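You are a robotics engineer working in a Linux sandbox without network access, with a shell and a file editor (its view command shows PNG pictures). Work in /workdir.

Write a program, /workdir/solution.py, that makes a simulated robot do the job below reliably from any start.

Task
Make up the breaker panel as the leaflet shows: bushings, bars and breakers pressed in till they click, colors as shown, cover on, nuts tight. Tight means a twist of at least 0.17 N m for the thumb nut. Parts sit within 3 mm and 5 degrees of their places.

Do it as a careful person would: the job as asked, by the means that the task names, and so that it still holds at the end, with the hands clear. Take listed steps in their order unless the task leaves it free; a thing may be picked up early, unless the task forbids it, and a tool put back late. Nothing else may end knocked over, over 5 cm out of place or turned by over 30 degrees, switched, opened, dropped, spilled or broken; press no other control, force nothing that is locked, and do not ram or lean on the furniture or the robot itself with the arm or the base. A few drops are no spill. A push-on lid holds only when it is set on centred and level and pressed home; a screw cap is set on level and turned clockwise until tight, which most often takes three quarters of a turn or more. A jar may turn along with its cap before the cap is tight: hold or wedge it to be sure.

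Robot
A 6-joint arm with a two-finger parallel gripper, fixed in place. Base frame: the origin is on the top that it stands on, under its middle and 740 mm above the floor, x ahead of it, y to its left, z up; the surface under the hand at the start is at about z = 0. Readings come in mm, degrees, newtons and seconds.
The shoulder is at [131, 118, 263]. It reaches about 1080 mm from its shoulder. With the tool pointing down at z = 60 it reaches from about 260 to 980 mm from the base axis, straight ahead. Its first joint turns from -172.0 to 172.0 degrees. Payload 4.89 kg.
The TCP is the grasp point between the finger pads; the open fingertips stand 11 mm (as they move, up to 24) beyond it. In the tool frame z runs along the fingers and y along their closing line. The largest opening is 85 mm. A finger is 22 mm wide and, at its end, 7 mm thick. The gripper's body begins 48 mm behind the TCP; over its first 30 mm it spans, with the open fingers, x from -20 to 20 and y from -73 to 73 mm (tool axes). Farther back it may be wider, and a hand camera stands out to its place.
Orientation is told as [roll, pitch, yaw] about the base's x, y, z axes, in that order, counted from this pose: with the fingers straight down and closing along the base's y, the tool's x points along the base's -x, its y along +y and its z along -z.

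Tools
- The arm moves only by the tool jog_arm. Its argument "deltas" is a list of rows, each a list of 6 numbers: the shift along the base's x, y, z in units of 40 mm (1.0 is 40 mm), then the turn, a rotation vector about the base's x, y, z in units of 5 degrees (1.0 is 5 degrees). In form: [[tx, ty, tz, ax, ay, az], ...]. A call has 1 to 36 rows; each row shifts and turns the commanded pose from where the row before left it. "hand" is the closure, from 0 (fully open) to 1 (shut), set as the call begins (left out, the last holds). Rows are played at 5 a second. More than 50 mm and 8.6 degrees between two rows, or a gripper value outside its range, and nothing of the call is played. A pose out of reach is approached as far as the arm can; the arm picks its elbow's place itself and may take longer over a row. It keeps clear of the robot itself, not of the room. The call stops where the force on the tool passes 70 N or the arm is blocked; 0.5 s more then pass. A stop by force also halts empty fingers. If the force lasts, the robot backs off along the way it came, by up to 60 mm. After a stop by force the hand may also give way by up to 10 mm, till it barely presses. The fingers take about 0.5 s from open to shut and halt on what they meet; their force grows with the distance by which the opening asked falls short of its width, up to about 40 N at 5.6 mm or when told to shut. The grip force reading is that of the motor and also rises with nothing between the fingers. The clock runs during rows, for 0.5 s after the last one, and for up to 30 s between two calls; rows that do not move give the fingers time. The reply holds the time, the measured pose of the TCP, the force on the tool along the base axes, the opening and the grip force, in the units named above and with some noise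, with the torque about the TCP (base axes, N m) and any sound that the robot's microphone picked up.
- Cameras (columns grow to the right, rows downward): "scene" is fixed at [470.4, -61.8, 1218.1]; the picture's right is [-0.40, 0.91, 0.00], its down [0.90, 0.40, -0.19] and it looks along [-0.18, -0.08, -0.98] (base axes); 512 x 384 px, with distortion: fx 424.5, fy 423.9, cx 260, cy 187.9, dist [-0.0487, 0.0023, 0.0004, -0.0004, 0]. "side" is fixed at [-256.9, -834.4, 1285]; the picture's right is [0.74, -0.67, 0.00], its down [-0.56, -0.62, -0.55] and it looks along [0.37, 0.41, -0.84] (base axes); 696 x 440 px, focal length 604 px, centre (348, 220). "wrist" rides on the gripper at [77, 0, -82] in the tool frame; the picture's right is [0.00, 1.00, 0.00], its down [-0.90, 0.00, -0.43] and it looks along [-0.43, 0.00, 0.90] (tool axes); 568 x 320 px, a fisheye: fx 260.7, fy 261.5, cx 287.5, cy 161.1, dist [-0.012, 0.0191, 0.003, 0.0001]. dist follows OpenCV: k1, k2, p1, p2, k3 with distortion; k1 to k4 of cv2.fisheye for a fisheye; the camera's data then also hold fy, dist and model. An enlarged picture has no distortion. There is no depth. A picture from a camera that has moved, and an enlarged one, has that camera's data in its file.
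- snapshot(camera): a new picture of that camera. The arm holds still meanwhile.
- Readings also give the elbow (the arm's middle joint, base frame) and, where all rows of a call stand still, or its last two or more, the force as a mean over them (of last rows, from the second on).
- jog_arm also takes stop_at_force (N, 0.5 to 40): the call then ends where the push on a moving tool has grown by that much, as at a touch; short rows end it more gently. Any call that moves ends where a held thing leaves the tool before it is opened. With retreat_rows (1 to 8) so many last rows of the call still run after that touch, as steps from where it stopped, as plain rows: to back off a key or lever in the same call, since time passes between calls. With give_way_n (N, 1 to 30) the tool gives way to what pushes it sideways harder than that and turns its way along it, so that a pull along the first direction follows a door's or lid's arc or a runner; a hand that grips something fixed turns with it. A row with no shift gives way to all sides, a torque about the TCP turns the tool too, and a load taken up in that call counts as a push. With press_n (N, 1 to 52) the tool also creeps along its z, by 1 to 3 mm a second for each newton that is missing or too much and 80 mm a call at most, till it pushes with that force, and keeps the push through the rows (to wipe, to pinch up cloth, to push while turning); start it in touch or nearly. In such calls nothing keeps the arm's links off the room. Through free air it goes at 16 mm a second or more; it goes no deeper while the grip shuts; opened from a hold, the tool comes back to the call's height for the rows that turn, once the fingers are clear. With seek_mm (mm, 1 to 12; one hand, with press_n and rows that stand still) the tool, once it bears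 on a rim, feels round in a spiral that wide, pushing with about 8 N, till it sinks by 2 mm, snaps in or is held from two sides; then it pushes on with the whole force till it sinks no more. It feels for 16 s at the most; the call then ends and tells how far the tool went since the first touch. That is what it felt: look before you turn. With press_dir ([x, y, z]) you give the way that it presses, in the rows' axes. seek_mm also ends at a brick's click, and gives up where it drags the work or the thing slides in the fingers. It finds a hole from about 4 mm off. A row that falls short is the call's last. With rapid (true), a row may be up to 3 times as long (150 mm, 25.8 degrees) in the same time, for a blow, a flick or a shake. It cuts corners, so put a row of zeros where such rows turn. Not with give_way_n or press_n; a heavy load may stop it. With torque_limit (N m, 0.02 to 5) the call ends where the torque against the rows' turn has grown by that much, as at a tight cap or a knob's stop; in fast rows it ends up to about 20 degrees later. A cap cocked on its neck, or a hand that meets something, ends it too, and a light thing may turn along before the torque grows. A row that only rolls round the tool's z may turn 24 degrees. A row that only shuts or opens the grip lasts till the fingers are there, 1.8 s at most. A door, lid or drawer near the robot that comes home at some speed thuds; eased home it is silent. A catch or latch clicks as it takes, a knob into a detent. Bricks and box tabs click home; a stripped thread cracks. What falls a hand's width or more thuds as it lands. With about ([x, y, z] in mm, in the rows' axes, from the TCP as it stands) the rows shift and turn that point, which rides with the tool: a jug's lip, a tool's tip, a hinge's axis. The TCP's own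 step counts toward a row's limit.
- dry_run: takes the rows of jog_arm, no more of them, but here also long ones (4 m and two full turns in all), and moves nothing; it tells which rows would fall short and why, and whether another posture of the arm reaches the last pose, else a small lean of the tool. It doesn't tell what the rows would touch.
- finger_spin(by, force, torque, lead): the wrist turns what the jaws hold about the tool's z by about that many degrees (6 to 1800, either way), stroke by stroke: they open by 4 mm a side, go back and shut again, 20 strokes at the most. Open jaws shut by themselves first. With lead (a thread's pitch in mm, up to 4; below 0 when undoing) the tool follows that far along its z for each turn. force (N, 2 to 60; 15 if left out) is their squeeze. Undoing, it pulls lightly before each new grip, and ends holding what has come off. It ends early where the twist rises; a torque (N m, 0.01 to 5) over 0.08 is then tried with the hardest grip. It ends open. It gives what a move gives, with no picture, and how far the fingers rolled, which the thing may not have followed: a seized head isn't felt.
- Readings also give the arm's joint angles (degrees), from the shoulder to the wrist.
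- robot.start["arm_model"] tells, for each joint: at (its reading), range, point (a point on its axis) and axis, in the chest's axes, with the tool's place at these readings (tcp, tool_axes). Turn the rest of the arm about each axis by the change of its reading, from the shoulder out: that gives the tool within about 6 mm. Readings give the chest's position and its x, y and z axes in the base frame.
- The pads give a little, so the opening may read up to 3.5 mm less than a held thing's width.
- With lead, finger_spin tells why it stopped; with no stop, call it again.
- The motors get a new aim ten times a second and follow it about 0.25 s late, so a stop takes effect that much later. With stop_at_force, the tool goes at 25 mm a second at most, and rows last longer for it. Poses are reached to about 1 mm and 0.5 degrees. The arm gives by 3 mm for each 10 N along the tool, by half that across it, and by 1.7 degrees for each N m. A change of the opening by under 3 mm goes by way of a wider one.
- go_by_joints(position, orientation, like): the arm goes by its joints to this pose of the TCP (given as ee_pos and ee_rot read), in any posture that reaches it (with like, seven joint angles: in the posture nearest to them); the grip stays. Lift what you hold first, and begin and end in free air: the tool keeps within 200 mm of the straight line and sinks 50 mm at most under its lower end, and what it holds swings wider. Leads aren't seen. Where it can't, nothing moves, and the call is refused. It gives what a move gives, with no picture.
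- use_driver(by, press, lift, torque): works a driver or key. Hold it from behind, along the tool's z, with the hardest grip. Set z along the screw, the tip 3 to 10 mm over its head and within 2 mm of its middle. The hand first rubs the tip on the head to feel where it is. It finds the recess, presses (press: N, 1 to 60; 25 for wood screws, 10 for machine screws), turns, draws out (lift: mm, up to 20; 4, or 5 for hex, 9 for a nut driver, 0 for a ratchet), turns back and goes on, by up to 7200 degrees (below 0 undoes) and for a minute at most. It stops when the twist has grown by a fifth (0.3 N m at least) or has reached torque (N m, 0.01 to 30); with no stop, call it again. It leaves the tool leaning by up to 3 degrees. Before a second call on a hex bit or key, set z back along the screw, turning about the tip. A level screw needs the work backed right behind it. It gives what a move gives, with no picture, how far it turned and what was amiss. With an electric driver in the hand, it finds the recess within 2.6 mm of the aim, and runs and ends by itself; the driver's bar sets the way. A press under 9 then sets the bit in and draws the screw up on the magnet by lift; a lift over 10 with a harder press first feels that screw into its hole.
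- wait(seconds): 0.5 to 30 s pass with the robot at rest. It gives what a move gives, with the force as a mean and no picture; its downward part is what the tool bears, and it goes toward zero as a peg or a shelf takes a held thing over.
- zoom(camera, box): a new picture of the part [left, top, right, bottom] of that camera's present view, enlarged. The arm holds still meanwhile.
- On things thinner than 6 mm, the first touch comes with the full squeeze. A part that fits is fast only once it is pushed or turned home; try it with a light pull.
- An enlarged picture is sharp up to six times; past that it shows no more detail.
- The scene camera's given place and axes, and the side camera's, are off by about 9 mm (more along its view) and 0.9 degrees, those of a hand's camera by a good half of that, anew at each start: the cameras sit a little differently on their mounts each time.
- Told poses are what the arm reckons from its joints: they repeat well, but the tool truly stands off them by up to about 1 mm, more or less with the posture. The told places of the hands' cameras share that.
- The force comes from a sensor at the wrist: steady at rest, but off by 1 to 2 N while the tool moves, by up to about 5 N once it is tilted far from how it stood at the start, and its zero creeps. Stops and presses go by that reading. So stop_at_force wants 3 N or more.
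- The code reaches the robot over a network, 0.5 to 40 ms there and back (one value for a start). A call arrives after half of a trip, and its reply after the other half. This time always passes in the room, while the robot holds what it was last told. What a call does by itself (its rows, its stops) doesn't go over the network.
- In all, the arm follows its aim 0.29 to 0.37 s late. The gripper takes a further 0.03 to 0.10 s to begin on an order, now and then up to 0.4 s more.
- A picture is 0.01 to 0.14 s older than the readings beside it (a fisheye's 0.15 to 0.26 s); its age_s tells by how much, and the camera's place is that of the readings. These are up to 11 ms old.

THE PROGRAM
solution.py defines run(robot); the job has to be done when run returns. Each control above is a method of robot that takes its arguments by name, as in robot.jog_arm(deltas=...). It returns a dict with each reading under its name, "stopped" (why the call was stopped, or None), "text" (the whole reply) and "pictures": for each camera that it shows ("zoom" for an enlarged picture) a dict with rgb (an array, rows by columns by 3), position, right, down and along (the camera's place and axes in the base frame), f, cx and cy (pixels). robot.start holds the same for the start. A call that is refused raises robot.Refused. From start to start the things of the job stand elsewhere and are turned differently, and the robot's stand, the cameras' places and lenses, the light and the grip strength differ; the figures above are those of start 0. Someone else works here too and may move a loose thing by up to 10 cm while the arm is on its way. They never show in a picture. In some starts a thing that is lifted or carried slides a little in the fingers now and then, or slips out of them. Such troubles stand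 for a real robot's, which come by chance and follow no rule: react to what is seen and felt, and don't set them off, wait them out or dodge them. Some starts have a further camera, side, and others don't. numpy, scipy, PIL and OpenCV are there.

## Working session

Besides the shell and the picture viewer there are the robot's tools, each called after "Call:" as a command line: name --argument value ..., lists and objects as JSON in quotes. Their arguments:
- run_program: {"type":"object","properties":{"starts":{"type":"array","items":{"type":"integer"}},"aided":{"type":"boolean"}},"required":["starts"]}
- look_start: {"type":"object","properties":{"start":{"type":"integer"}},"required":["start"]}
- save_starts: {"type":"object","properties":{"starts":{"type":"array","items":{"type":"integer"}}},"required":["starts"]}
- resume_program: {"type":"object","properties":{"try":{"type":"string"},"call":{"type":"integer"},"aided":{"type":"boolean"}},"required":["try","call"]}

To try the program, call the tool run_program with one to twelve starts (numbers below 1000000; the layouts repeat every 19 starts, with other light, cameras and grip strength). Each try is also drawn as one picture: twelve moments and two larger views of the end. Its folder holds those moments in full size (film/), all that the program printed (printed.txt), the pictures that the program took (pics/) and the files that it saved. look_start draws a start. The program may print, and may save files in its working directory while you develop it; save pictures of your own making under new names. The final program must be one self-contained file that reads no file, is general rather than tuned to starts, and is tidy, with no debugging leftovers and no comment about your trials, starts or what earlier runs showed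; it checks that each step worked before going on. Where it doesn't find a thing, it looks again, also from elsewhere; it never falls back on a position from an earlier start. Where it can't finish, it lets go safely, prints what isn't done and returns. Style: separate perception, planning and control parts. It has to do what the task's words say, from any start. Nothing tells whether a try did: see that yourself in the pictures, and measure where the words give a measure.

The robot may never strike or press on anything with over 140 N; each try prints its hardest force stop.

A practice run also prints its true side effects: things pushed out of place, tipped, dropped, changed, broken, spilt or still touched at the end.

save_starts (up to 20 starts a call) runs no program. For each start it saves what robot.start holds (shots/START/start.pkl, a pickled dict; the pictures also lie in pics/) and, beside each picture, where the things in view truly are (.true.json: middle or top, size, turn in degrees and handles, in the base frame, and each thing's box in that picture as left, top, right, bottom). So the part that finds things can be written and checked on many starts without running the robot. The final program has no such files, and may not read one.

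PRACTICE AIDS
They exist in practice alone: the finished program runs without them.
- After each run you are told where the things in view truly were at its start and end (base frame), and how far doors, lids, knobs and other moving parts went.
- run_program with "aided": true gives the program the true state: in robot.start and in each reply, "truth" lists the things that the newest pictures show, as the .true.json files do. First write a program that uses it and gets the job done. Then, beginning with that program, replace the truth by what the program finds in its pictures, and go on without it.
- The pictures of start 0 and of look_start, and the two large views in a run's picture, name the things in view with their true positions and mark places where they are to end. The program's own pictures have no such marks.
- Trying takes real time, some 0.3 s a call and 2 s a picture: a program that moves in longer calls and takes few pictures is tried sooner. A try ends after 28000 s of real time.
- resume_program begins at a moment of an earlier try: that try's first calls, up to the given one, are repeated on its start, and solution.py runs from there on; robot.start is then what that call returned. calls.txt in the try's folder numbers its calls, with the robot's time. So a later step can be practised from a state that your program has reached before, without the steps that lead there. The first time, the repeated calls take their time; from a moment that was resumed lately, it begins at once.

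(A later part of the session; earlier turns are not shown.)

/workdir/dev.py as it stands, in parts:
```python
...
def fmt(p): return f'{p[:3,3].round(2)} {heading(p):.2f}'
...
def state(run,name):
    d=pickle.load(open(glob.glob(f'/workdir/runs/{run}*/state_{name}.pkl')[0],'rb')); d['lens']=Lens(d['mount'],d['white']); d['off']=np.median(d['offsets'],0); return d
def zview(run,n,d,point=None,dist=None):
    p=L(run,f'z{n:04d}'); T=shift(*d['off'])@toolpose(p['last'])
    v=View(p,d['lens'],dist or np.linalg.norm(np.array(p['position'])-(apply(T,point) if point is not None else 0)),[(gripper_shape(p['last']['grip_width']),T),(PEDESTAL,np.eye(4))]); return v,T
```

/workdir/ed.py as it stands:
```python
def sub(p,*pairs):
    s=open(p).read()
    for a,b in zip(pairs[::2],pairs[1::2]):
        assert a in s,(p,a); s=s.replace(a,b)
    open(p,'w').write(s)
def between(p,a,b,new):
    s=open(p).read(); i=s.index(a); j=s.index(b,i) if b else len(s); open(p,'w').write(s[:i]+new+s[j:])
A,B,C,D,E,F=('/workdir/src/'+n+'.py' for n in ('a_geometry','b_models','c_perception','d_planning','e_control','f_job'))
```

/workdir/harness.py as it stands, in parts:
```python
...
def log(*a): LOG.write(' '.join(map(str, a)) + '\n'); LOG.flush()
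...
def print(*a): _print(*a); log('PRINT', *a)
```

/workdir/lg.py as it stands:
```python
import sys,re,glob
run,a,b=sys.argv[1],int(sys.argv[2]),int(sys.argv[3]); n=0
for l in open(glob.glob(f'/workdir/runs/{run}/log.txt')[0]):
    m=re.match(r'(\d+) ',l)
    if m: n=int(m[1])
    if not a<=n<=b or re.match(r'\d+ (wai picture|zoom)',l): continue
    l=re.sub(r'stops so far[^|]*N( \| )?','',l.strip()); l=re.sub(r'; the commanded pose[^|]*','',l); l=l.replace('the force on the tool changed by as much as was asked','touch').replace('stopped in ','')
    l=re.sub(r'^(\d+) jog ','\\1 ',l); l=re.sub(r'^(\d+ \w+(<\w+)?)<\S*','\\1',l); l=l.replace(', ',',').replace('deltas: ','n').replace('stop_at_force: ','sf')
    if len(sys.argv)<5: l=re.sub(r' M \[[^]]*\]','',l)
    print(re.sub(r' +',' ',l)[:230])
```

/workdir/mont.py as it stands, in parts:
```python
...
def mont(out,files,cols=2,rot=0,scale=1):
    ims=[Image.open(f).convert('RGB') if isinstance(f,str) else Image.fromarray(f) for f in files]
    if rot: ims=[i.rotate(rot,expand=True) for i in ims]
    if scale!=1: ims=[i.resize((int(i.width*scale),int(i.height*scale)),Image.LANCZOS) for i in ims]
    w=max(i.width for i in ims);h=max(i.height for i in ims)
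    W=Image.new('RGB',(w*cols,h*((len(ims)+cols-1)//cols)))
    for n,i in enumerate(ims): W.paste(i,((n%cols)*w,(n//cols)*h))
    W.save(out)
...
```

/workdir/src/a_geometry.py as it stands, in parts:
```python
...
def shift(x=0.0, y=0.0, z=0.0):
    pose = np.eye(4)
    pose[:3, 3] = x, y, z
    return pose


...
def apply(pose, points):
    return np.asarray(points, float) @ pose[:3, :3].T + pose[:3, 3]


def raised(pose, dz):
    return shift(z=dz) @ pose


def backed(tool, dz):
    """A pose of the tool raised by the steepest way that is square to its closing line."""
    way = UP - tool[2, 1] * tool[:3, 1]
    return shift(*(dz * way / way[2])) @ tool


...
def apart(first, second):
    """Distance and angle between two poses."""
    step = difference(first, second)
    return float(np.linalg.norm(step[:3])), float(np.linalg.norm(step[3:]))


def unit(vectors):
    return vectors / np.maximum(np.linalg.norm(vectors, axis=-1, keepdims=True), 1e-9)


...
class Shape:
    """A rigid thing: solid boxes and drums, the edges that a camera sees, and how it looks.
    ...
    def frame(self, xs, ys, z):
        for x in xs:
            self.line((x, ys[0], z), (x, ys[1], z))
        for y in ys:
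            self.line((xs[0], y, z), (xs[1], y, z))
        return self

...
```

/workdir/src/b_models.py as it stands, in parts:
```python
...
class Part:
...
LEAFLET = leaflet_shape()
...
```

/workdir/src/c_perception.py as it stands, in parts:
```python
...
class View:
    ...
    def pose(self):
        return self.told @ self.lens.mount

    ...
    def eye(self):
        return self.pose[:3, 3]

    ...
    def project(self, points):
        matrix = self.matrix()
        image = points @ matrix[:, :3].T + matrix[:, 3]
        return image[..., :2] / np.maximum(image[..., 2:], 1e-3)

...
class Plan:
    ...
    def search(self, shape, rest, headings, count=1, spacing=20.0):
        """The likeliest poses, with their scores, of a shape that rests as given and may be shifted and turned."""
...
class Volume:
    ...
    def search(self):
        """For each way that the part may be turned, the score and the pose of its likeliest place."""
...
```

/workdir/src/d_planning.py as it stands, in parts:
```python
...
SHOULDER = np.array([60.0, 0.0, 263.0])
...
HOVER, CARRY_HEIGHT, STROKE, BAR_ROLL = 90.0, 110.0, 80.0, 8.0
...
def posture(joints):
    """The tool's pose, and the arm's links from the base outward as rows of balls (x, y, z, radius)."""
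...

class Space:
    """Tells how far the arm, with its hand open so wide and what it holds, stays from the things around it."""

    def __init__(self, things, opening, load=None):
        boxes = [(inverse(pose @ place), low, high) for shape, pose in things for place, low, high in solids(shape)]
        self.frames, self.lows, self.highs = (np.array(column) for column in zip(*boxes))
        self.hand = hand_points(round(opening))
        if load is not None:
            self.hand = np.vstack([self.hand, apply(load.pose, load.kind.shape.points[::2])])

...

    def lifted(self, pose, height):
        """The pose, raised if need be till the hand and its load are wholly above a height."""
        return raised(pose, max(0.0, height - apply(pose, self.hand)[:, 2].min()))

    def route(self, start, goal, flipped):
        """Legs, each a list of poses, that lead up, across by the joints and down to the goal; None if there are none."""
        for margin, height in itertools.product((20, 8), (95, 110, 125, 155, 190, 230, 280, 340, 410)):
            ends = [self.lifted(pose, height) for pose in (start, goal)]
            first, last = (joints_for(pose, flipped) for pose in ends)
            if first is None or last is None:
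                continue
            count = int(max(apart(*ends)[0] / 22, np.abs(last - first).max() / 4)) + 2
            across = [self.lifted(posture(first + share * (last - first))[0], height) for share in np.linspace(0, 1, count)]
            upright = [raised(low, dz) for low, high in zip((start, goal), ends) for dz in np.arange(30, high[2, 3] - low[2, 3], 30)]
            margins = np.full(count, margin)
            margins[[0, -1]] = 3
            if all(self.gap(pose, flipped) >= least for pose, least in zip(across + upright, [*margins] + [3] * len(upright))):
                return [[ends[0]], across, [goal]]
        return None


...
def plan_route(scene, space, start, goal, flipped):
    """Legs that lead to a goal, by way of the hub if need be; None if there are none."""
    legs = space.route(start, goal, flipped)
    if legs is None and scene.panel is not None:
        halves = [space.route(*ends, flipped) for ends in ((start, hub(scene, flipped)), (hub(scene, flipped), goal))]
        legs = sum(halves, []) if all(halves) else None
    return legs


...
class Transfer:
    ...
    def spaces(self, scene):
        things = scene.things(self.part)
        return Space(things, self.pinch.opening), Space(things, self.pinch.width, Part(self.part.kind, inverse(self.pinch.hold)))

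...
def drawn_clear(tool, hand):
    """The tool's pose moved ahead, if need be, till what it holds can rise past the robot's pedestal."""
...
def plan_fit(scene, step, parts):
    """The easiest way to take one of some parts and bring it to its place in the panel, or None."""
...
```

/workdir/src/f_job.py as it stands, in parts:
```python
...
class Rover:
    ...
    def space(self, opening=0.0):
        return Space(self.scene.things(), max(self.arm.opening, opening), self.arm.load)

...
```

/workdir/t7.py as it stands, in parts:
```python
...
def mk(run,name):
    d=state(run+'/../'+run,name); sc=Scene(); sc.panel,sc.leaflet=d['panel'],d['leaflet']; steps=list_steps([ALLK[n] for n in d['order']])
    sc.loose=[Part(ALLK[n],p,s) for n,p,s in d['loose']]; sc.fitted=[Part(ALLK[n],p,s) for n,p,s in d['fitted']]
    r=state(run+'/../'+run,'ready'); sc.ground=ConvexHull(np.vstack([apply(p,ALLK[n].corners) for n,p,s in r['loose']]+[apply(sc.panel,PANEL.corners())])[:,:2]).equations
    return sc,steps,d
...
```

View /workdir/runs/026_start38/film.png

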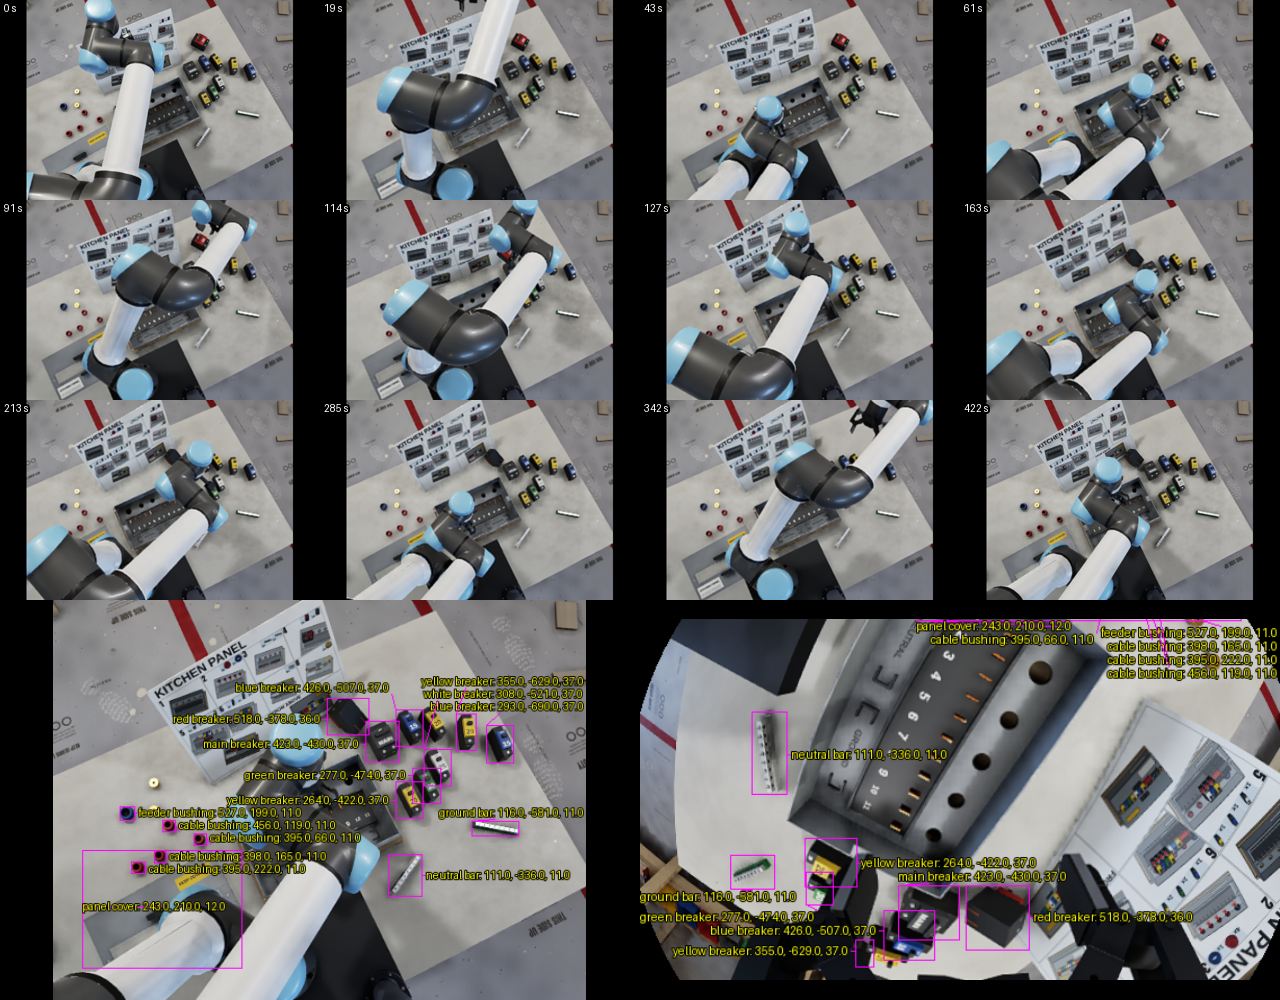

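```bash
cd /workdir && cat > lf.py <<'E'
from dev import *
d=state('026_start38','a3')
import re
ims=[]
rows=[l.split() for l in open('runs/026_start38/log.txt',errors='ignore') if ' zoom ' in l]
lf=d['leaflet']; print(fmt(lf), d['panel'][:3,3])
sh=Shape(4.0).frame((0,306),(-210,210),0)
c=[]
for r in rows:
    n=int(r[0]); v,T=zview('026_start38',n,d,dist=400)
    u=v.project(apply(lf,sh.points)); ok=((u>0)&(u<v.rgb.shape[1::-1])).all(1)
    c.append((n,round(ok.mean(),2),v.eye.round(),v.rgb.shape))
for x in c:
    if x[1]>.15: print(x)
E
python lf.py; cat off.py; cat mont.py
```

```text
[ 490.16 -202.24    0.92] -1.56 [ 293.92 -188.99    0.55]
(10, np.float64(0.33), array([ 370., -465.,  535.]), (568, 568, 3))
(13, np.float64(0.38), array([ 319., -172.,  535.]), (568, 568, 3))
(16, np.float64(0.7), array([ 532., -298.,  535.]), (568, 568, 3))
(19, np.float64(0.62), array([613., -82., 535.]), (568, 568, 3))
(22, np.float64(0.32), array([600., 152., 535.]), (568, 568, 3))
(45, np.float64(0.17), array([ 212., -265.,  293.]), (568, 568, 3))
(47, np.float64(0.17), array([ 212., -265.,  293.]), (568, 568, 3))
(49, np.float64(0.17), array([ 212., -265.,  293.]), (568, 568, 3))
(93, np.float64(0.33), array([ 401., -340.,  385.]), (568, 568, 3))
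(96, np.float64(0.27), array([ 486., -199.,  343.]), (568, 568, 3))
(98, np.float64(0.27), array([ 486., -199.,  343.]), (568, 568, 3))
(100, np.float64(0.27), array([ 486., -199.,  343.]), (568, 568, 3))
(103, np.float64(0.5), array([ 268., -427.,  343.]), (568, 568, 3))
(105, np.float64(0.5), array([ 268., -427.,  343.]), (568, 568, 3))
(107, np.float64(0.5), array([ 268., -427.,  343.]), (568, 568, 3))
(110, np.float64(0.39), array([ 501., -438.,  365.]), (568, 568, 3))
(112, np.float64(0.39), array([ 501., -438.,  365.]), (568, 568, 3))
(114, np.float64(0.39), array([ 501., -438.,  365.]), (568, 568, 3))
(138, np.float64(0.32), array([ 383., -288.,  385.]), (568, 568, 3))
(141, np.float64(0.29), array([ 458., -143.,  343.]), (568, 568, 3))
(143, np.float64(0.29), array([ 458., -143.,  343.]), (568, 568, 3))
(145, np.float64(0.29), array([ 458., -143.,  343.]), (568, 568, 3))
(148, np.float64(0.48), array([ 254., -383.,  344.]), (568, 568, 3))
(150, np.float64(0.48), array([ 254., -383.,  344.]), (568, 568, 3))
(152, np.float64(0.48), array([ 254., -383.,  344.]), (568, 568, 3))
(155, np.float64(0.33), array([ 486., -381.,  365.]), (568, 568, 3))
(157, np.float64(0.33), array([ 486., -381.,  365.]), (568, 568, 3))
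(159, np.float64(0.33), array([ 486., -381.,  365.]), (568, 568, 3))
(162, np.float64(0.2), array([ 279., -260.,  384.]), (568, 568, 3))
(165, np.float64(0.18), array([ 373., -127.,  343.]), (568, 568, 3))
(167, np.float64(0.18), array([ 373., -127.,  343.]), (568, 568, 3))
(169, np.float64(0.18), array([ 373., -127.,  343.]), (568, 568, 3))
(172, np.float64(0.44), array([ 138., -335.,  343.]), (568, 568, 3))
(174, np.float64(0.44), array([ 138., -335.,  343.]), (568, 568, 3))
(176, np.float64(0.44), array([ 138., -335.,  343.]), (568, 568, 3))
(207, np.float64(0.22), array([ 386., -485.,  385.]), (568, 568, 3))
(210, np.float64(0.19), array([ 495., -363.,  343.]), (568, 568, 3))
(212, np.float64(0.19), array([ 495., -363.,  343.]), (568, 568, 3))
(214, np.float64(0.19), array([ 495., -363.,  343.]), (568, 568, 3))
(217, np.float64(0.27), array([ 238., -544.,  343.]), (568, 568, 3))
(219, np.float64(0.27), array([ 238., -544.,  343.]), (568, 568, 3))
(221, np.float64(0.27), array([ 238., -544.,  343.]), (568, 568, 3))
(224, np.float64(0.25), array([ 424., -540.,  383.]), (568, 568, 3))
(226, np.float64(0.25), array([ 424., -540.,  383.]), (568, 568, 3))
(228, np.float64(0.25), array([ 424., -540.,  383.]), (568, 568, 3))
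(231, np.float64(0.2), array([ 491., -300.,  297.]), (568, 568, 3))
(233, np.float64(0.2), array([ 491., -300.,  297.]), (568, 568, 3))
(235, np.float64(0.2), array([ 491., -300.,  297.]), (568, 568, 3))
(238, np.float64(0.22), array([ 398., -409.,  296.]), (568, 568, 3))
(240, np.float64(0.22), array([ 398., -409.,  296.]), (568, 568, 3))
(242, np.float64(0.22), array([ 398., -409.,  296.]), (568, 568, 3))
(245, np.float64(0.25), array([ 490., -441.,  311.]), (568, 568, 3))
(247, np.float64(0.25), array([ 490., -441.,  311.]), (568, 568, 3))
(249, np.float64(0.25), array([ 490., -441.,  311.]), (568, 568, 3))
import pickle, numpy as np, cv2, glob
from mont import mont
def L(run,name):
    f=glob.glob(f'/workdir/runs/{run}*/{name}.pkl')[0]
    d=pickle.load(open(f,'rb')); p=list(d['pictures'].values())[0]; p['last']=d.get('last'); return p
from scipy.spatial.transform import Rotation as Rot
from scipy.optimize import least_squares
class V:
    def __init__(s,p,cal=np.zeros(6)):
        s.p=p; s.rgb=p['rgb']; s.f,s.cx,s.cy=p['f'],p['cx'],p['cy']
        R=np.array([p['right'],p['down'],p['along']]); u,_,vt=np.linalg.svd(R); s.R0=u@vt; s.t0=np.array(p['position'],float); s.set(cal)
    def set(s,cal):
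        s.R=Rot.from_rotvec(np.radians(cal[3:6])).as_matrix()@s.R0; s.t=s.t0+s.R0.T@cal[:3]; return s
    def proj(s,P):
        q=(np.asarray(P,float)-s.t)@s.R.T
        return q[...,:2]/q[...,2:]*s.f+[s.cx-.5,s.cy-.5]
    def ray(s,uv):
        uv=np.asarray(uv,float); d=np.concatenate([(uv-[s.cx-.5,s.cy-.5])/s.f,np.ones(uv.shape[:-1]+(1,))],-1)@s.R
        return d/np.linalg.norm(d,axis=-1,keepdims=True)
    def onz(s,uv,z):
        d=s.ray(uv); return s.t+d*((z-s.t[2])/d[...,2:])
    def ortho(s,c,half,z,res=4,yaw=0):
        """picture as seen from the robot: up=+x, left=+y"""
        n0,n1=int(2*half[0]*res),int(2*half[1]*res)
        a=half[0]-(np.arange(n0)+.5)/res; b=half[1]-(np.arange(n1)+.5)/res
        A,B=np.meshgrid(a,b,indexing='ij'); cs,sn=np.cos(np.radians(yaw)),np.sin(np.radians(yaw))
        P=np.stack([c[0]+cs*A-sn*B,c[1]+sn*A+cs*B,np.full(A.shape,z*1.)],-1)
        uv=s.proj(P).astype('f4'); return cv2.remap(s.rgb,uv[...,0],uv[...,1],cv2.INTER_CUBIC)
def tri(views,uvs):
    A=np.zeros((3,3));b=np.zeros(3)
    for v,u in zip(views,uvs):
        d=v.ray(u);M=np.eye(3)-np.outer(d,d);A+=M;b+=M@v.t
    P=np.linalg.solve(A,b); return P,[float(np.linalg.norm(v.proj(P)-u).round(1)) for v,u in zip(views,uvs)]
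def grid(o,c,half,res,step=10):
    o=o.copy()
    for x in np.arange(np.ceil((c[0]-half[0])/step)*step,c[0]+half[0],step):
        i=int(round((c[0]+half[0]-x)*res-.5)); o[i:i+1]=o[i:i+1]*.6+np.array([0,100,0]); cv2.putText(o,f'{x:.0f}',(0,i),0,.4,(255,255,0),1)
    for y in np.arange(np.ceil((c[1]-half[1])/step)*step,c[1]+half[1],step):
        j=int(round((c[1]+half[1]-y)*res-.5)); o[:,j:j+1]=o[:,j:j+1]*.6+np.array([0,100,0]); cv2.putText(o,f'{y:.0f}',(j,10),0,.4,(255,255,0),1)
    return o
def sweep(vs,c,half,zs,res=3):
    out=[]
    for z in zs:
        G=[]
        for v in vs:
            g=cv2.cvtColor(v.ortho(c,half,z,res),cv2.COLOR_RGB2GRAY).astype('f4'); g=np.log(g+10); g=cv2.GaussianBlur(g,(0,0),1)-cv2.GaussianBlur(g,(0,0),3); G.append(g.ravel()/np.linalg.norm(g))
        G=np.array(G); out.append((np.linalg.norm(G.sum(0))**2-len(G))/(len(G)*(len(G)-1)))
    out=np.array(out); return float(zs[out.argmax()]),round(float(out.max()),2)
import sys
from PIL import Image
def mont(out,files,cols=2,rot=0,scale=1):
    ims=[Image.open(f).convert('RGB') if isinstance(f,str) else Image.fromarray(f) for f in files]
    if rot: ims=[i.rotate(rot,expand=True) for i in ims]
    if scale!=1: ims=[i.resize((int(i.width*scale),int(i.height*scale)),Image.LANCZOS) for i in ims]
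    w=max(i.width for i in ims);h=max(i.height for i in ims)
    W=Image.new('RGB',(w*cols,h*((len(ims)+cols-1)//cols)))
    for n,i in enumerate(ims): W.paste(i,((n%cols)*w,(n//cols)*h))
    W.save(out)
if __name__=='__main__':
    mont(sys.argv[1],sys.argv[5:],int(sys.argv[2]),int(sys.argv[3]),float(sys.argv[4]))
```

```bash
cd /workdir && cat > lf.py <<'E'
from dev import *
d=state('026_start38','a3')
ims=[]
lf=d['leaflet']
sh=Shape(4.0).frame((0,306),(-210,210),0)
for n in (19,152,242,249):
    v,T=zview('026_start38',n,d,dist=400)
    im=v.rgb.copy()
    for s in (sh,LEAFLET):
      for u in v.project(apply(lf,s.points)): cv2.circle(im,(int(u[0]*16),int(u[1]*16)),14,(0,255,0),-1,cv2.LINE_AA,4)
    ims.append(im)
mont('o.png',ims,2)
E
python lf.py
```

```text
(no output)
```

View /workdir/o.png

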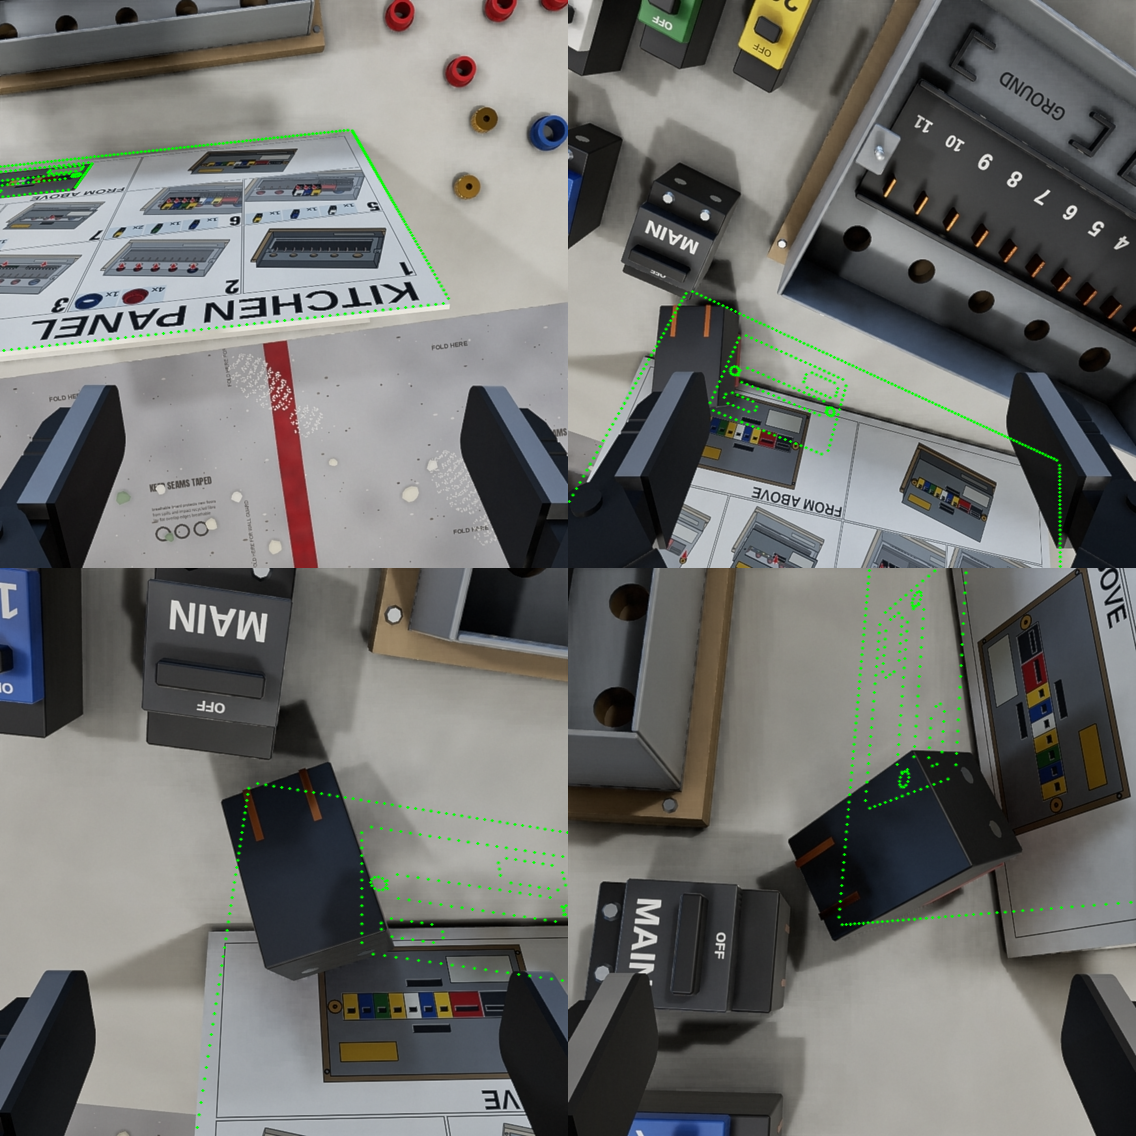

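```bash
cd /workdir && python lg.py 026_start38 78 100 x | cut -c1-260; cat > lf.py <<'E'
from dev import *
d=state('026_start38','a3')
ims=[]
lf=d['leaflet']
sh=Shape(4.0).frame((0,306),(-210,210),0)
for n in (93,107):
    v,T=zview('026_start38',n,d,dist=400)
    im=v.rgb.copy()
    for s in (sh,LEAFLET):
      for u in v.project(apply(lf,s.points)): cv2.circle(im,(int(u[0]*16),int(u[1]*16)),14,(0,255,0),-1,cv2.LINE_AA,4)
    ims.append(im)
mont('o.png',ims+['runs/026_start38/film/05_114s.png','runs/026_start38/film/06_127s.png'],2)
E
python lf.py
```

```text
78 set_opening<grasp {n2,hand: 1.0} t105 [538.5,-542.5,81.6] [0.0,7.1,-56.4] F [-0.02,0.2,0.06] M [0.01,0.0,-0.01] w 44.8
FIND_IN_HAND ('red breaker',[-0.7,-0.1,0.8,-0.1,-0.1,-0.0]) 0.1s
85 touch<carry {n9,sf20} t111 [537.8,-542.3,111.5] [0.0,7.1,-56.4] F [-0.2,0.1,-3.3] M [0.0,-0.02,-0.01] w 44.8
86 travel<carry {n11} t114 [451.5,-409.3,244.5] [0.0,7.0,-68.6] F [0.2,-0.4,-2.4] M [0.05,0.01,0.0] w 44.8
INDUCED
87 travel<carry {n2,hand: 0.41} t115 [419.8,-355.9,252.3] [0.2,7.0,-72.9] F [-0.5,-0.6,-0.3] M [0.09,-0.08,-0.02] w 50.4
88 set_opening<travel {n2,hand: 1.0} t117 [419.5,-355.7,252.2] [0.2,7.0,-72.9] F [-0.08,-0.59,-0.23] M [0.1,0.0,-0.01] w 0.0
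PRINT red breaker in slot 3: (dropped)
89 set_opening<let_go {n2,hand: 0.93} t118 [419.5,-355.7,252.2] [0.2,7.0,-72.9] F [-0.02,-0.63,-0.29] M [0.13,-0.01,-0.01] w 6.0
90 touch<let_go {n7,sf12} t120 [419.5,-355.6,272.9] [0.2,7.0,-72.9] F [-0.2,-0.2,-1.0] M [0.04,-0.02,-0.01] w 6.0
SAVED a2 at call 90 real 205
91 travel {n7,hand: 0.01} t122 [434.4,-368.9,267.8] [0.1,22.3,-44.5] F [-0.3,0.3,-0.3] M [-0.01,-0.04,0.0] w 85.2
94 travel {n13,hand: 0.01} t126 [451.6,-281.8,255.3] [-0.2,-2.5,-114.5] F [-0.1,-0.1,0.2] M [0.01,-0.01,0.0] w 85.2
```

View /workdir/o.png

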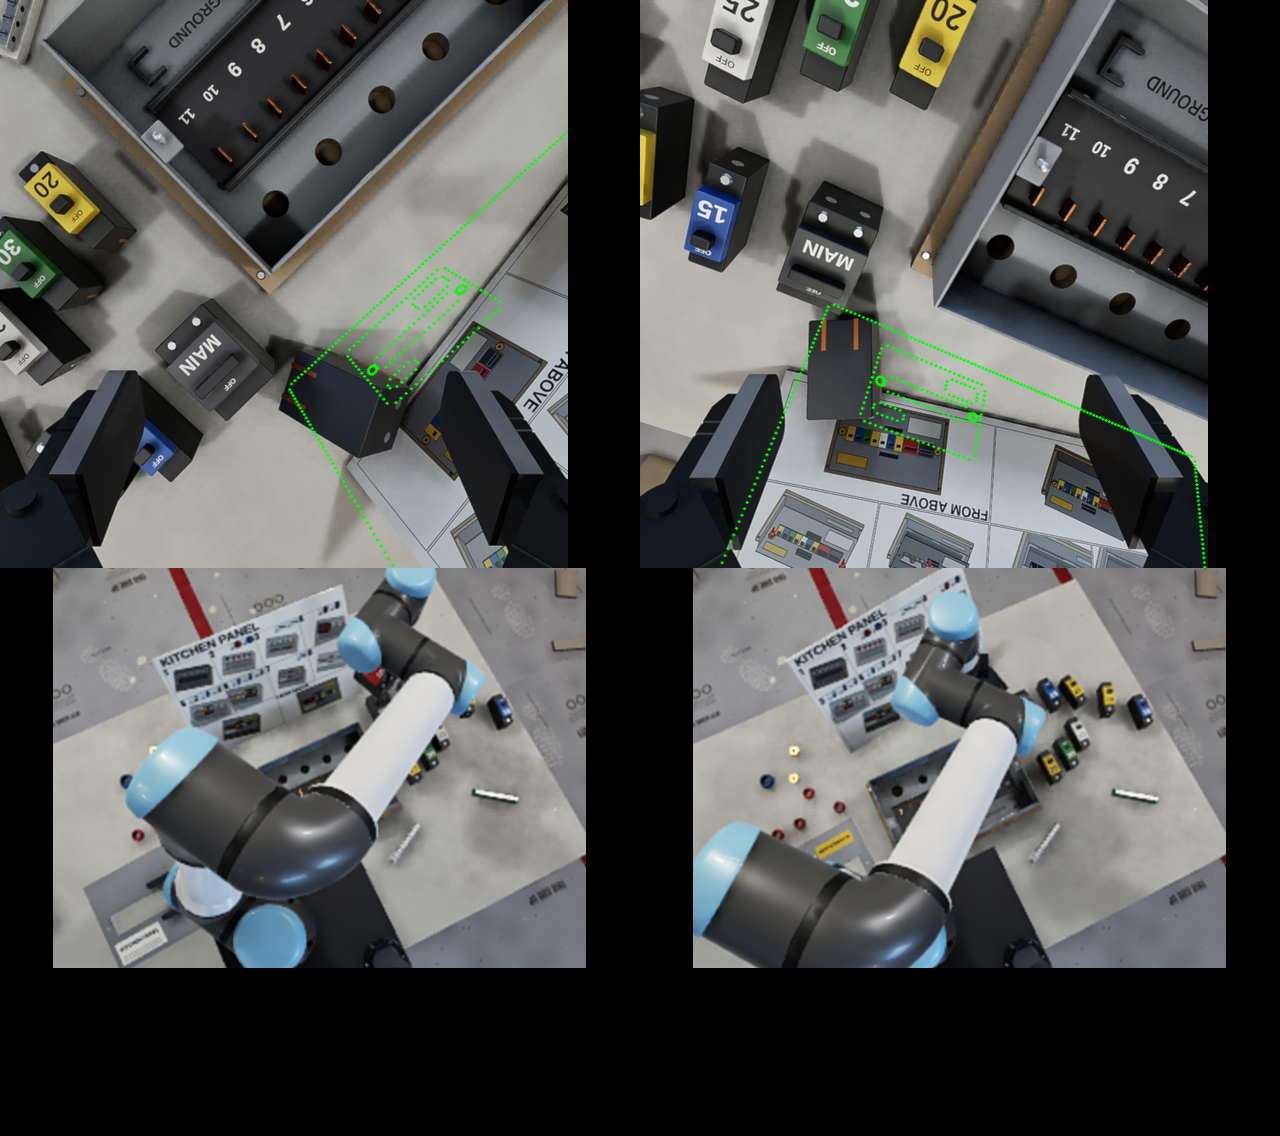

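```bash
cd /workdir && python lg.py 026_start36 398 412 x | cut -c1-230; echo; grep -a "touch<grasp" runs/025*/log.txt runs/026*/log.txt | sed 's/.*start//; s/log.txt//' | cut -c1-200 | awk '{print $1,$(NF-1),$NF}' | head -0; python - <<'E'
import glob,re
for f in sorted(glob.glob('/workdir/runs/02[56]*/log.txt')):
    L=open(f,errors='ignore').read().split('\n')
    L=[l for l in L if re.match(r'\d+ jog',l)]
    for i,l in enumerate(L):
        if 'touch<grasp' in l:
            g=lambda l:(re.search(r't\d+ \[[^,]*, [^,]*, ([^\]]*)\]',l)[1],re.search(r'F \[[^,]*, [^,]*, ([^\]]*)\]',l)[1],re.search(r' w ([\d.]+)',l)[1])
            print(f[-15:-8],re.search(r'\] (\[[^\]]*\]) F',l)[1],[g(x) for x in L[i-2:i+2]])
E
```

```text
INSPECT neutral bar [475.4 174.7 11.1] up [0. 0. 1.] h 157 s 0.88 0.3s
402 move {n2} t690 [475.8,178.7,131.4] [0.1,-9.9,-112.8] F [-0.7,0.1,-0.2] M [-0.02,-0.13,0.04] w 27.2
403 touch {n24,sf7} t696 [476.0,178.9,41.4] [0.1,-9.9,-113.3] F [-0.7,-0.1,-0.4] M [0.0,-0.13,0.03] w 27.2
404 set_opening<grasp {n2,hand: 1.0} t697 [476.0,178.9,41.4] [0.1,-9.9,-113.3] F [-0.64,0.01,0.12] M [0.02,-0.12,0.05] w 9.2
405 set_opening<grasp {n2,hand: 0.85} t698 [476.0,178.9,41.4] [0.1,-9.9,-113.3] F [-0.7,0.04,0.04] M [0.02,-0.12,0.03] w 13.3
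406 touch<grasp {n5,sf4} t700 [476.2,178.6,37.0] [-0.3,-9.9,-112.8] F [-1.3,-0.2,2.6] M [0.02,-0.12,0.08] w 15.0
407 set_opening<grasp {n2,hand: 1.0} t701 [476.6,179.0,37.8] [-0.2,-9.8,-112.8] F [-0.23,0.38,6.74] M [0.07,-0.16,0.01] w 8.8 row 2: the force on the tool passed its limit at 70 N (the readings are from after the stop)

start24 [0.1, 0.0, 115.9] [('41.3', '0.81', '8.8'), ('41.2', '0.71', '13.3'), ('35.8', '3.7', '13.3'), ('36.1', '5.93', '8.8')]
start24 [-0.1, -0.3, -121.3] [('40.7', '0.47', '8.8'), ('40.6', '0.44', '13.3'), ('35.7', '3.2', '13.3'), ('36.1', '3.29', '8.8')]
start25 [-0.1, 0.0, -126.6] [('40.5', '1.17', '8.7'), ('40.5', '0.99', '12.8'), ('36.2', '0.7', '12.8'), ('36.5', '1.05', '8.7')]
start26 [0.2, -0.2, 122.0] [('40.9', '0.48', '8.8'), ('40.8', '0.09', '12.8'), ('36.0', '0.8', '12.8'), ('36.3', '1.25', '8.8')]
start26 [-0.2, 0.0, -78.1] [('40.9', '0.08', '8.8'), ('40.9', '-0.06', '12.8'), ('36.0', '0.9', '12.8'), ('36.2', '0.75', '8.8')]
start27 [-0.1, 0.1, 102.6] [('40.4', '0.54', '9.2'), ('40.4', '0.4', '12.8'), ('35.9', '3.0', '12.8'), ('36.1', '4.97', '9.2')]
start28 [-0.1, -0.4, 82.6] [('41.3', '-0.23', '8.9'), ('41.3', '-0.31', '12.9'), ('36.3', '1.7', '12.9'), ('36.6', '2.57', '8.9')]
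start28 [-0.1, 0.2, -101.5] [('40.6', '0.33', '9.2'), ('40.5', '0.21', '12.9'), ('36.3', '1.9', '12.9'), ('36.6', '2.39', '9.2')]
start29 [0.0, 0.1, 89.7] [('41.2', '0.69', '9.0'), ('41.2', '0.77', '12.8'), ('36.0', '3.3', '12.8'), ('36.3', '4.31', '9.0')]
start29 [-0.1, 0.0, -59.8] [('40.6', '0.43', '9.0'), ('40.6', '0.4', '12.8'), ('35.9', '3.6', '12.8'), ('36.2', '3.79', '9.0')]
start30 [-0.1, 0.4, 85.8] [('41.1', '1.1', '9.2'), ('41.0', '0.83', '13.1'), ('35.8', '4.0', '13.1'), ('36.2', '6.12', '8.8')]
start30 [0.2, -0.1, -125.3] [('41.1', '0.26', '8.8'), ('41.1', '0.15', '13.1'), ('35.6', '3.4', '13.1'), ('36.0', '4.46', '8.8')]
start31 [-0.1, -0.1, 112.7] [('41.3', '0.59', '8.7'), ('41.2', '0.21', '12.7'), ('36.2', '0.2', '12.7'), ('36.3', '1.36', '8.7')]
start31 [-0.2, -0.1, -121.5] [('40.7', '0.02', '8.7'), ('40.7', '0.02', '12.7'), ('36.3', '1.4', '12.7'), ('36.5', '2.7', '9.1')]
start32 [-0.1, 20.4, -100.5] [('42.9', '0.11', '8.8'), ('42.9', '0.02', '12.8'), ('37.9', '2.9', '12.8'), ('38.2', '4.89', '8.8')]
start32 [0.2, -0.1, -94.0] [('41.3', '0.29', '8.8'), ('41.2', '0.3', '12.8'), ('35.5', '2.5', '12.8'), ('35.9', '3.51', '8.8')]
start33 [0.0, -0.4, 87.2] [('40.9', '0.85', '9.3'), ('40.9', '0.47', '12.8'), ('36.2', '1.6', '12.8'), ('36.4', '1.31', '9.0')]
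start33 [0.2, -0.1, -119.6] [('40.2', '0.9', '9.0'), ('40.2', '0.66', '12.8'), ('36.4', '1.1', '12.8'), ('36.4', '1.04', '9.0')]
start34 [-0.1, 0.0, 86.8] [('41.7', '0.44', '9.1'), ('41.6', '0.23', '12.7'), ('36.0', '1.1', '12.7'), ('36.3', '1.5', '8.9')]
start34 [-0.3, 0.0, -91.3] [('40.9', '0.83', '9.1'), ('40.9', '0.65', '12.7'), ('35.9', '3.0', '12.7'), ('36.1', '3.55', '8.9')]
start34 [-0.5, 0.0, -91.1] [('40.6', '0.81', '8.9'), ('40.6', '0.35', '12.7'), ('36.1', '2.1', '12.7'), ('36.3', '3.33', '8.9')]
start35 [-0.1, 0.1, 87.5] [('39.7', '0.09', '9.2'), ('39.7', '-0.03', '13.2'), ('35.8', '3.2', '12.8'), ('36.2', '4.7', '8.8')]
start35 [-0.2, 0.1, -125.5] [('40.3', '0.32', '9.2'), ('40.3', '0.02', '13.2'), ('36.0', '0.4', '13.2'), ('36.3', '0.62', '9.2')]
start35 [-0.1, 0.0, -125.2] [('40.9', '0.23', '9.2'), ('40.8', '0.15', '13.2'), ('35.9', '0.7', '13.2'), ('36.1', '0.21', '9.2')]
start36 [0.1, 20.0, -54.4] [('42.3', '0.51', '8.8'), ('42.2', '0.39', '12.9'), ('37.3', '3.5', '15.3'), ('37.3', '3.56', '14.3')]
start36 [-0.3, -9.9, -112.8] [('41.4', '0.12', '9.2'), ('41.4', '0.04', '13.3'), ('37.0', '2.6', '15.0'), ('37.8', '6.74', '8.8')]
start37 [-0.2, -0.2, -122.7] [('42.2', '0.84', '8.8'), ('42.2', '0.79', '12.8'), ('36.3', '0.5', '12.8'), ('36.5', '0.52', '9.2')]
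start37 [0.1, 0.0, -81.5] [('41.6', '0.74', '8.8'), ('41.6', '0.58', '12.8'), ('36.0', '1.7', '12.8'), ('36.3', '3.09', '8.8')]
```

```bash
cd /workdir && cat t7.py; grep -a -h "PRINT" runs/025*/log.txt | sed 's/PRINT //' | cut -c1-90 | sort | uniq -c | sort -rn | head -30; for f in runs/02[245]*/log.txt; do grep -a -B3 "slipped out" $f | grep -a "jog" | tail -n 30 | grep -a -i "left the tool\|slip\|leaves" | cut -c1-210; done | head -40
```

```text
from dev import *
def mk(run,name):
    d=state(run+'/../'+run,name); sc=Scene(); sc.panel,sc.leaflet=d['panel'],d['leaflet']; steps=list_steps([ALLK[n] for n in d['order']])
    sc.loose=[Part(ALLK[n],p,s) for n,p,s in d['loose']]; sc.fitted=[Part(ALLK[n],p,s) for n,p,s in d['fitted']]
    r=state(run+'/../'+run,'ready'); sc.ground=ConvexHull(np.vstack([apply(p,ALLK[n].corners) for n,p,s in r['loose']]+[apply(sc.panel,PANEL.corners())])[:,:2]).equations
    return sc,steps,d
if __name__=='__main__':
  for s in (0,2,3,4,5,6,8,10,12):
    sc,steps,d=mk(f'022_start{s}','ready'); o=[]; t=time.time()
    for st in steps:
        parts=[p for p in sc.loose if p.kind is st.kind]
        T=plan_fit(sc,st,parts)
        if T is None:
            o.append('X' if parts else '?')
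            if parts: sc.loose.remove(parts[0])
        else: o.append('f' if T.flipped else '.'); sc.loose.remove(T.part)
        sc.fitted.append(Part(st.kind,sc.panel@st.place))
    print(s,''.join(o),round(time.time()-t,1))
     11 yellow breaker in slot 11: the hand met something on its way down
      9 blue breaker in slot 10: the hand met something on its way down
      6 cover on the studs: it sits askew in the fingers
      5 green breaker in slot 9: the fingers missed the green breaker
      4 green breaker in slot 9: the hand met something on its way down
      3 yellow breaker in slot 8: the yellow breaker slipped out of the fingers
      3 yellow breaker in slot 8: the hand met something on its way down
      2 skip blue breaker in slot 6
      2 ground bar in its seat: the ground bar slipped out of the fingers
      2 feeder bushing in hole 1: the fingers missed the feeder bushing
      2 T no station to look from
      1 yellow breaker in slot 8: skipped
      1 yellow breaker in slot 5: the yellow breaker slipped out of the fingers
      1 yellow breaker in slot 5: skipped
      1 yellow breaker in slot 11: skipped
      1 skip yellow breaker in slot 8
      1 skip yellow breaker in slot 5
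      1 skip yellow breaker in slot 11
      1 skip green breaker in slot 9
      1 skip cable bushing in hole 3
      1 skip blue breaker in slot 10
      1 k 9 /workdir/runs/025_start31
      1 k 8 /workdir/runs/025_start30
      1 k 7 /workdir/runs/025_start29
      1 k 6 /workdir/runs/025_start28
      1 k 5 /workdir/runs/025_start27
      1 k 5 /workdir/runs/025_start26
      1 k 5 /workdir/runs/025_start25
      1 k 3 /workdir/runs/025_start24
      1 k 17 /workdir/runs/025_start35
107 jog travel<carry<fit {deltas: 17} t205 [439.8, -35.2, 140.0] [0.5, 0.0, 31.8] F [0.2, 0.0, 0.4] M [0.02, 0.05, 0.0] w 0.0 heard: thud | stopped in row 12: the held thing left the tool; the commanded pose is
236 jog travel<carry<fit {deltas: 20} t454 [201.8, -567.2, 156.3] [-0.2, -0.3, -90.7] F [0.0, 0.4, 1.0] M [-0.07, 0.04, -0.01] w 0.0 stopped in row 11: the held thing left the tool; the commanded pose is now th
345 jog travel<carry<fit {deltas: 16} t630 [297.5, -192.7, 192.6] [0.0, -0.6, -91.0] F [-0.1, 0.2, 0.1] M [-0.03, 0.02, 0.0] w 0.0 heard: thud | stopped in row 16: the held thing left the tool; the commanded po
457 jog travel<carry<fit {deltas: 18} t829 [315.6, -377.1, 209.1] [0.4, -0.3, -91.6] F [-0.5, 0.6, -0.4] M [-0.06, -0.05, 0.0] w 0.0 stopped in row 14: the held thing left the tool; the commanded pose is now th
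556 jog travel<carry<fit {deltas: 28} t1019 [502.4, 241.8, 203.6] [-0.3, -0.1, 27.9] F [-0.2, 0.2, 0.1] M [-0.02, -0.04, -0.01] w 0.0 stopped in row 8: the held thing left the tool; the commanded pose is now th
582 jog travel<carry<fit {deltas: 28} t1062 [458.4, -92.9, 211.3] [0.2, 0.0, -37.1] F [0.5, 0.5, -0.7] M [-0.09, 0.05, -0.01] w 0.0 heard: thud | stopped in row 19: the held thing left the tool; the commanded p
819 jog travel<carry<set_down {deltas: 15} t1644 [149.2, -474.4, 201.2] [0.2, 0.1, -79.4] F [-0.4, 0.6, -1.0] M [-0.07, -0.06, -0.01] w 0.0 heard: thud | stopped in row 14: the held thing left the tool; the com
920 jog travel<carry<fit {deltas: 18} t1821 [292.2, -273.7, 203.4] [-0.1, 0.1, -90.0] F [-0.6, 0.8, -0.5] M [-0.09, -0.08, 0.0] w 0.0 heard: thud | stopped in row 17: the held thing left the tool; the commanded
1247 jog touch<carry<set_down<free_hand {deltas: 9, stop_at_force: 30} t2407 [294.0, -293.6, 153.5] [0.0, -0.4, -90.5] F [-0.9, 0.2, 0.2] M [-0.02, -0.16, 0.02] w 0.0 stopped in row 6: the held thing left the t
1664 jog travel<carry<set_down {deltas: 10} t3105 [274.4, -425.5, 214.6] [-0.1, 0.3, -82.2] F [-1.3, 0.2, -0.1] M [-0.02, -0.22, 0.01] w 0.0 heard: thud | stopped in row 6: the held thing left the tool; the com
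195 jog travel<carry<fit {deltas: 16} t412 [114.1, -464.0, 140.4] [-0.2, -0.2, -120.1] F [0.2, 1.0, -0.3] M [-0.14, 0.07, 0.0] w 0.0 stopped in row 9: the held thing left the tool; the commanded pose is now the
322 jog travel<carry<fit {deltas: 19} t627 [385.3, -399.4, 209.3] [0.1, 0.1, -85.3] F [0.1, 0.7, 0.1] M [-0.12, 0.02, 0.02] w 0.0 heard: thud | stopped in row 12: the held thing left the tool; the commanded pos
```

```bash
cd /workdir && grep -a -c "met something\|fingers missed" runs/025*/log.txt; grep -a "PRINT" runs/025_start35/log.txt | uniq -c | cut -c1-120 | head -20; cat > t13.py <<'E'
from t7 import *
for s in (0,2,3,4,5,6,8,10,12):
    sc,steps,d=mk(f'022_start{s}','ready'); o=[]
    for st in steps:
        parts=[p for p in sc.loose if p.kind is st.kind]
        T=plan_fit(sc,st,parts)
        if T is None:
            o.append('X')
            if parts: sc.loose.remove(parts[0])
        else:
            e,l=T.spaces(sc); a=drawn_clear(backed(T.tool,30),l.hand); sc.loose.remove(T.part)
            legs=plan_route(sc,l,a,l.lifted(T.place,CARRY_HEIGHT),T.flipped)
            o.append('%3.0f%s'%(max(apply(p,l.hand)[:,2].min() for leg in legs for p in leg),'h' if len(legs)>3 else ' '))
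        sc.fitted.append(Part(st.kind,sc.panel@st.place))
    print(s,' '.join(o),flush=True)
E
python t13.py
```

```text
runs/025_start24/log.txt:0
runs/025_start25/log.txt:1
runs/025_start26/log.txt:0
runs/025_start27/log.txt:1
runs/025_start28/log.txt:0
runs/025_start29/log.txt:0
runs/025_start30/log.txt:0
runs/025_start31/log.txt:0
runs/025_start32/log.txt:1
runs/025_start33/log.txt:1
runs/025_start34/log.txt:33
runs/025_start35/log.txt:0
      1 PRINT k 17 /workdir/runs/025_start35
      1 PRINT ground bar in its seat: the ground bar slipped out of the fingers
      1 PRINT blue breaker in slot 6: the blue breaker slipped out of the fingers
      1 PRINT skip blue breaker in slot 6
      1 PRINT blue breaker in slot 6: skipped
      6 PRINT cover on the studs: it sits askew in the fingers
      1 PRINT DROP thumb nut panel [312. -17.] []
      1 PRINT T the thumb nut is no longer where it was
0 110  110  110  110  110  131  125  147  172  124  138  126  133  134  138  146  125  145  193 
2 113  110  110  110  110  115  132  144  176  139  138  126  132  134  151  138  125  146  126 
3 110  111  159  110  232  116  124  124  179  126  133  125  128  134  151  143  125  216  284 
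4 110  110  110  110  191  132  122  122  182  125  136  127  131  135  135  143  125  150  X
5 110  110  158  125  280  115  125  124  167  125  136  125  132  134  X 140  125  152  192 
6 110  110  110  110  110  114  123  124  180  127  133  127  132  134  153  139  125  156  195 
8 110  111  110  126  110  117  128  151  177  140  136  128  134  135  153  142  125  149  232 
10 110  110  110  110  193  115  127  145  163  127  134  124  135  135  X 141  125  151  X
12 110  110  110  193  125  115  132  145  176  137  134  126  138  134  149  141  125  136  286 
```

```bash
cd /workdir && python - <<'E'
from ed import *
sub(D,'''    def route(self, start, goal, flipped):
        """Legs, each a list of poses, that lead up, across by the joints and down to the goal; None if there are none."""
        for margin, height in itertools.product((20, 8), (95, 110, 125, 155, 190, 230, 280, 340, 410)):
''','''    def route(self, start, goal, flipped, bows=(0,)):
        """Legs, each a list of poses, that lead up, across and down to the goal; None if there are none.

        The way across is the lowest that is clear. It goes by the joints, bowed toward the base by one of some amounts.
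        """
        for margin, height, bow in itertools.product((20, 8), (95, 110, 125, 155, 190, 230, 280, 340, 410), bows):
''','''            across = [self.lifted(posture(first + share * (last - first))[0], height) for share in np.linspace(0, 1, count)]
''','''            across = [self.lifted(drawn_in(posture(first + share * (last - first))[0], bow * np.sin(np.pi * share)), height)
                      for share in np.linspace(0, 1, count)]
''','''class Space:
''','''def drawn_in(pose, distance):
    return shift(*distance * unit((SHOULDER - pose[:3, 3])[:2])) @ pose


class Space:
''','''    legs = space.route(start, goal, flipped)
    if legs is None and''','''    legs = space.route(start, goal, flipped, (0, 50, 100) if apart(start, goal)[0] > 200 else (0,))
    if legs is None and''')
E
time python t13.py
```

```text
0 110  110  110  110  110  131  125  147  172  124  138  126  133  134  133  146  125  145  127 
2 113  110  110  110  110  115  132  144  176  139  138  126  132  134  151  138  125  146  126 
3 110  111  110  110  126  116  124  124  179  126  133  125  128  134  151  143  125  148  128 
4 110  110  110  110  110  132  122  122  182  125  136  127  131  135  135  143  125  150  X
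5 110  110  110  110  230  115  125  124  167  125  136  125  132  134  X 140  125  152  126 
6 110  110  110  110  110  114  123  124  180  127  133  127  132  134  136  139  125  156  128 
8 110  111  110  110  110  117  128  151  177  140  136  128  134  135  131  142  125  149  157 
10 110  110  110  110  127  115  127  145  163  127  134  124  135  135  X 141  125  151  X
12 110  110  110  158  110  115  132  145  176  137  134  126  138  134  149  141  125  136  196 
real	1m59.609s
user	1m45.115s
sys	0m1.081s
```

```bash
cd /workdir && python - <<'E'
from ed import *
sub(D,'''            across = [self.lifted(drawn_in(posture(first + share * (last - first))[0], bow * np.sin(np.pi * share)), height)
                      for share in np.linspace(0, 1, count)]
''','''            shares = np.linspace(0, 1, count)
            across = [drawn_in(posture(first + share * (last - first))[0], bow * np.sin(np.pi * share)) for share in shares]
            across = [raised(pose, level - self.bottom(pose)) for pose, level in zip(across, np.linspace(*map(self.bottom, ends), count))]
''','''    def lifted(self, pose, height):
        """The pose, raised if need be till the hand and its load are wholly above a height."""
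        return raised(pose, max(0.0, height - apply(pose, self.hand)[:, 2].min()))
''','''    def bottom(self, pose):
        return apply(pose, self.hand)[:, 2].min()

    def lifted(self, pose, height):
        """The pose, raised if need be till the hand and its load are wholly above a height."""
        return raised(pose, max(0.0, height - self.bottom(pose)))
''')
E
time python t13.py
```

```text
0 110  110  110  110  110  125  110  110  110  125  110  125  125  125  125  125  125  125  155 
2 110  110  110  110  110  125  110  110  110  125  110  125  125  125  125  125  125  125  125 
3 110  110  110  110  125  110  110  110  110  125  125  125  125  125  125  125  125  125  155 
4 110  110  110  110  110  125  110  110  110  125  110  125  125  125  125  125  125  125  X
5 110  110  110  110  230  125  110  110  110  125  125  125  125  125  X 125  125  125  125 
6 110  110  110  110  110  110  110  110  110  125  110  125  125  125  125  125  125  125  125 
8 110  110  110  110  110  110  110  110  110  125  125  125  125  125  125  125  125  125  155 
10 110  110  110  110  125  110  110  110  110  125  125  125  125  125  X 125  125  125  X
12 110  110  110  155  110  110  110  110  110  125  125  125  125  125  125  125  125  125  190 
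real	2m5.839s
user	1m51.462s
sys	0m1.052s
```

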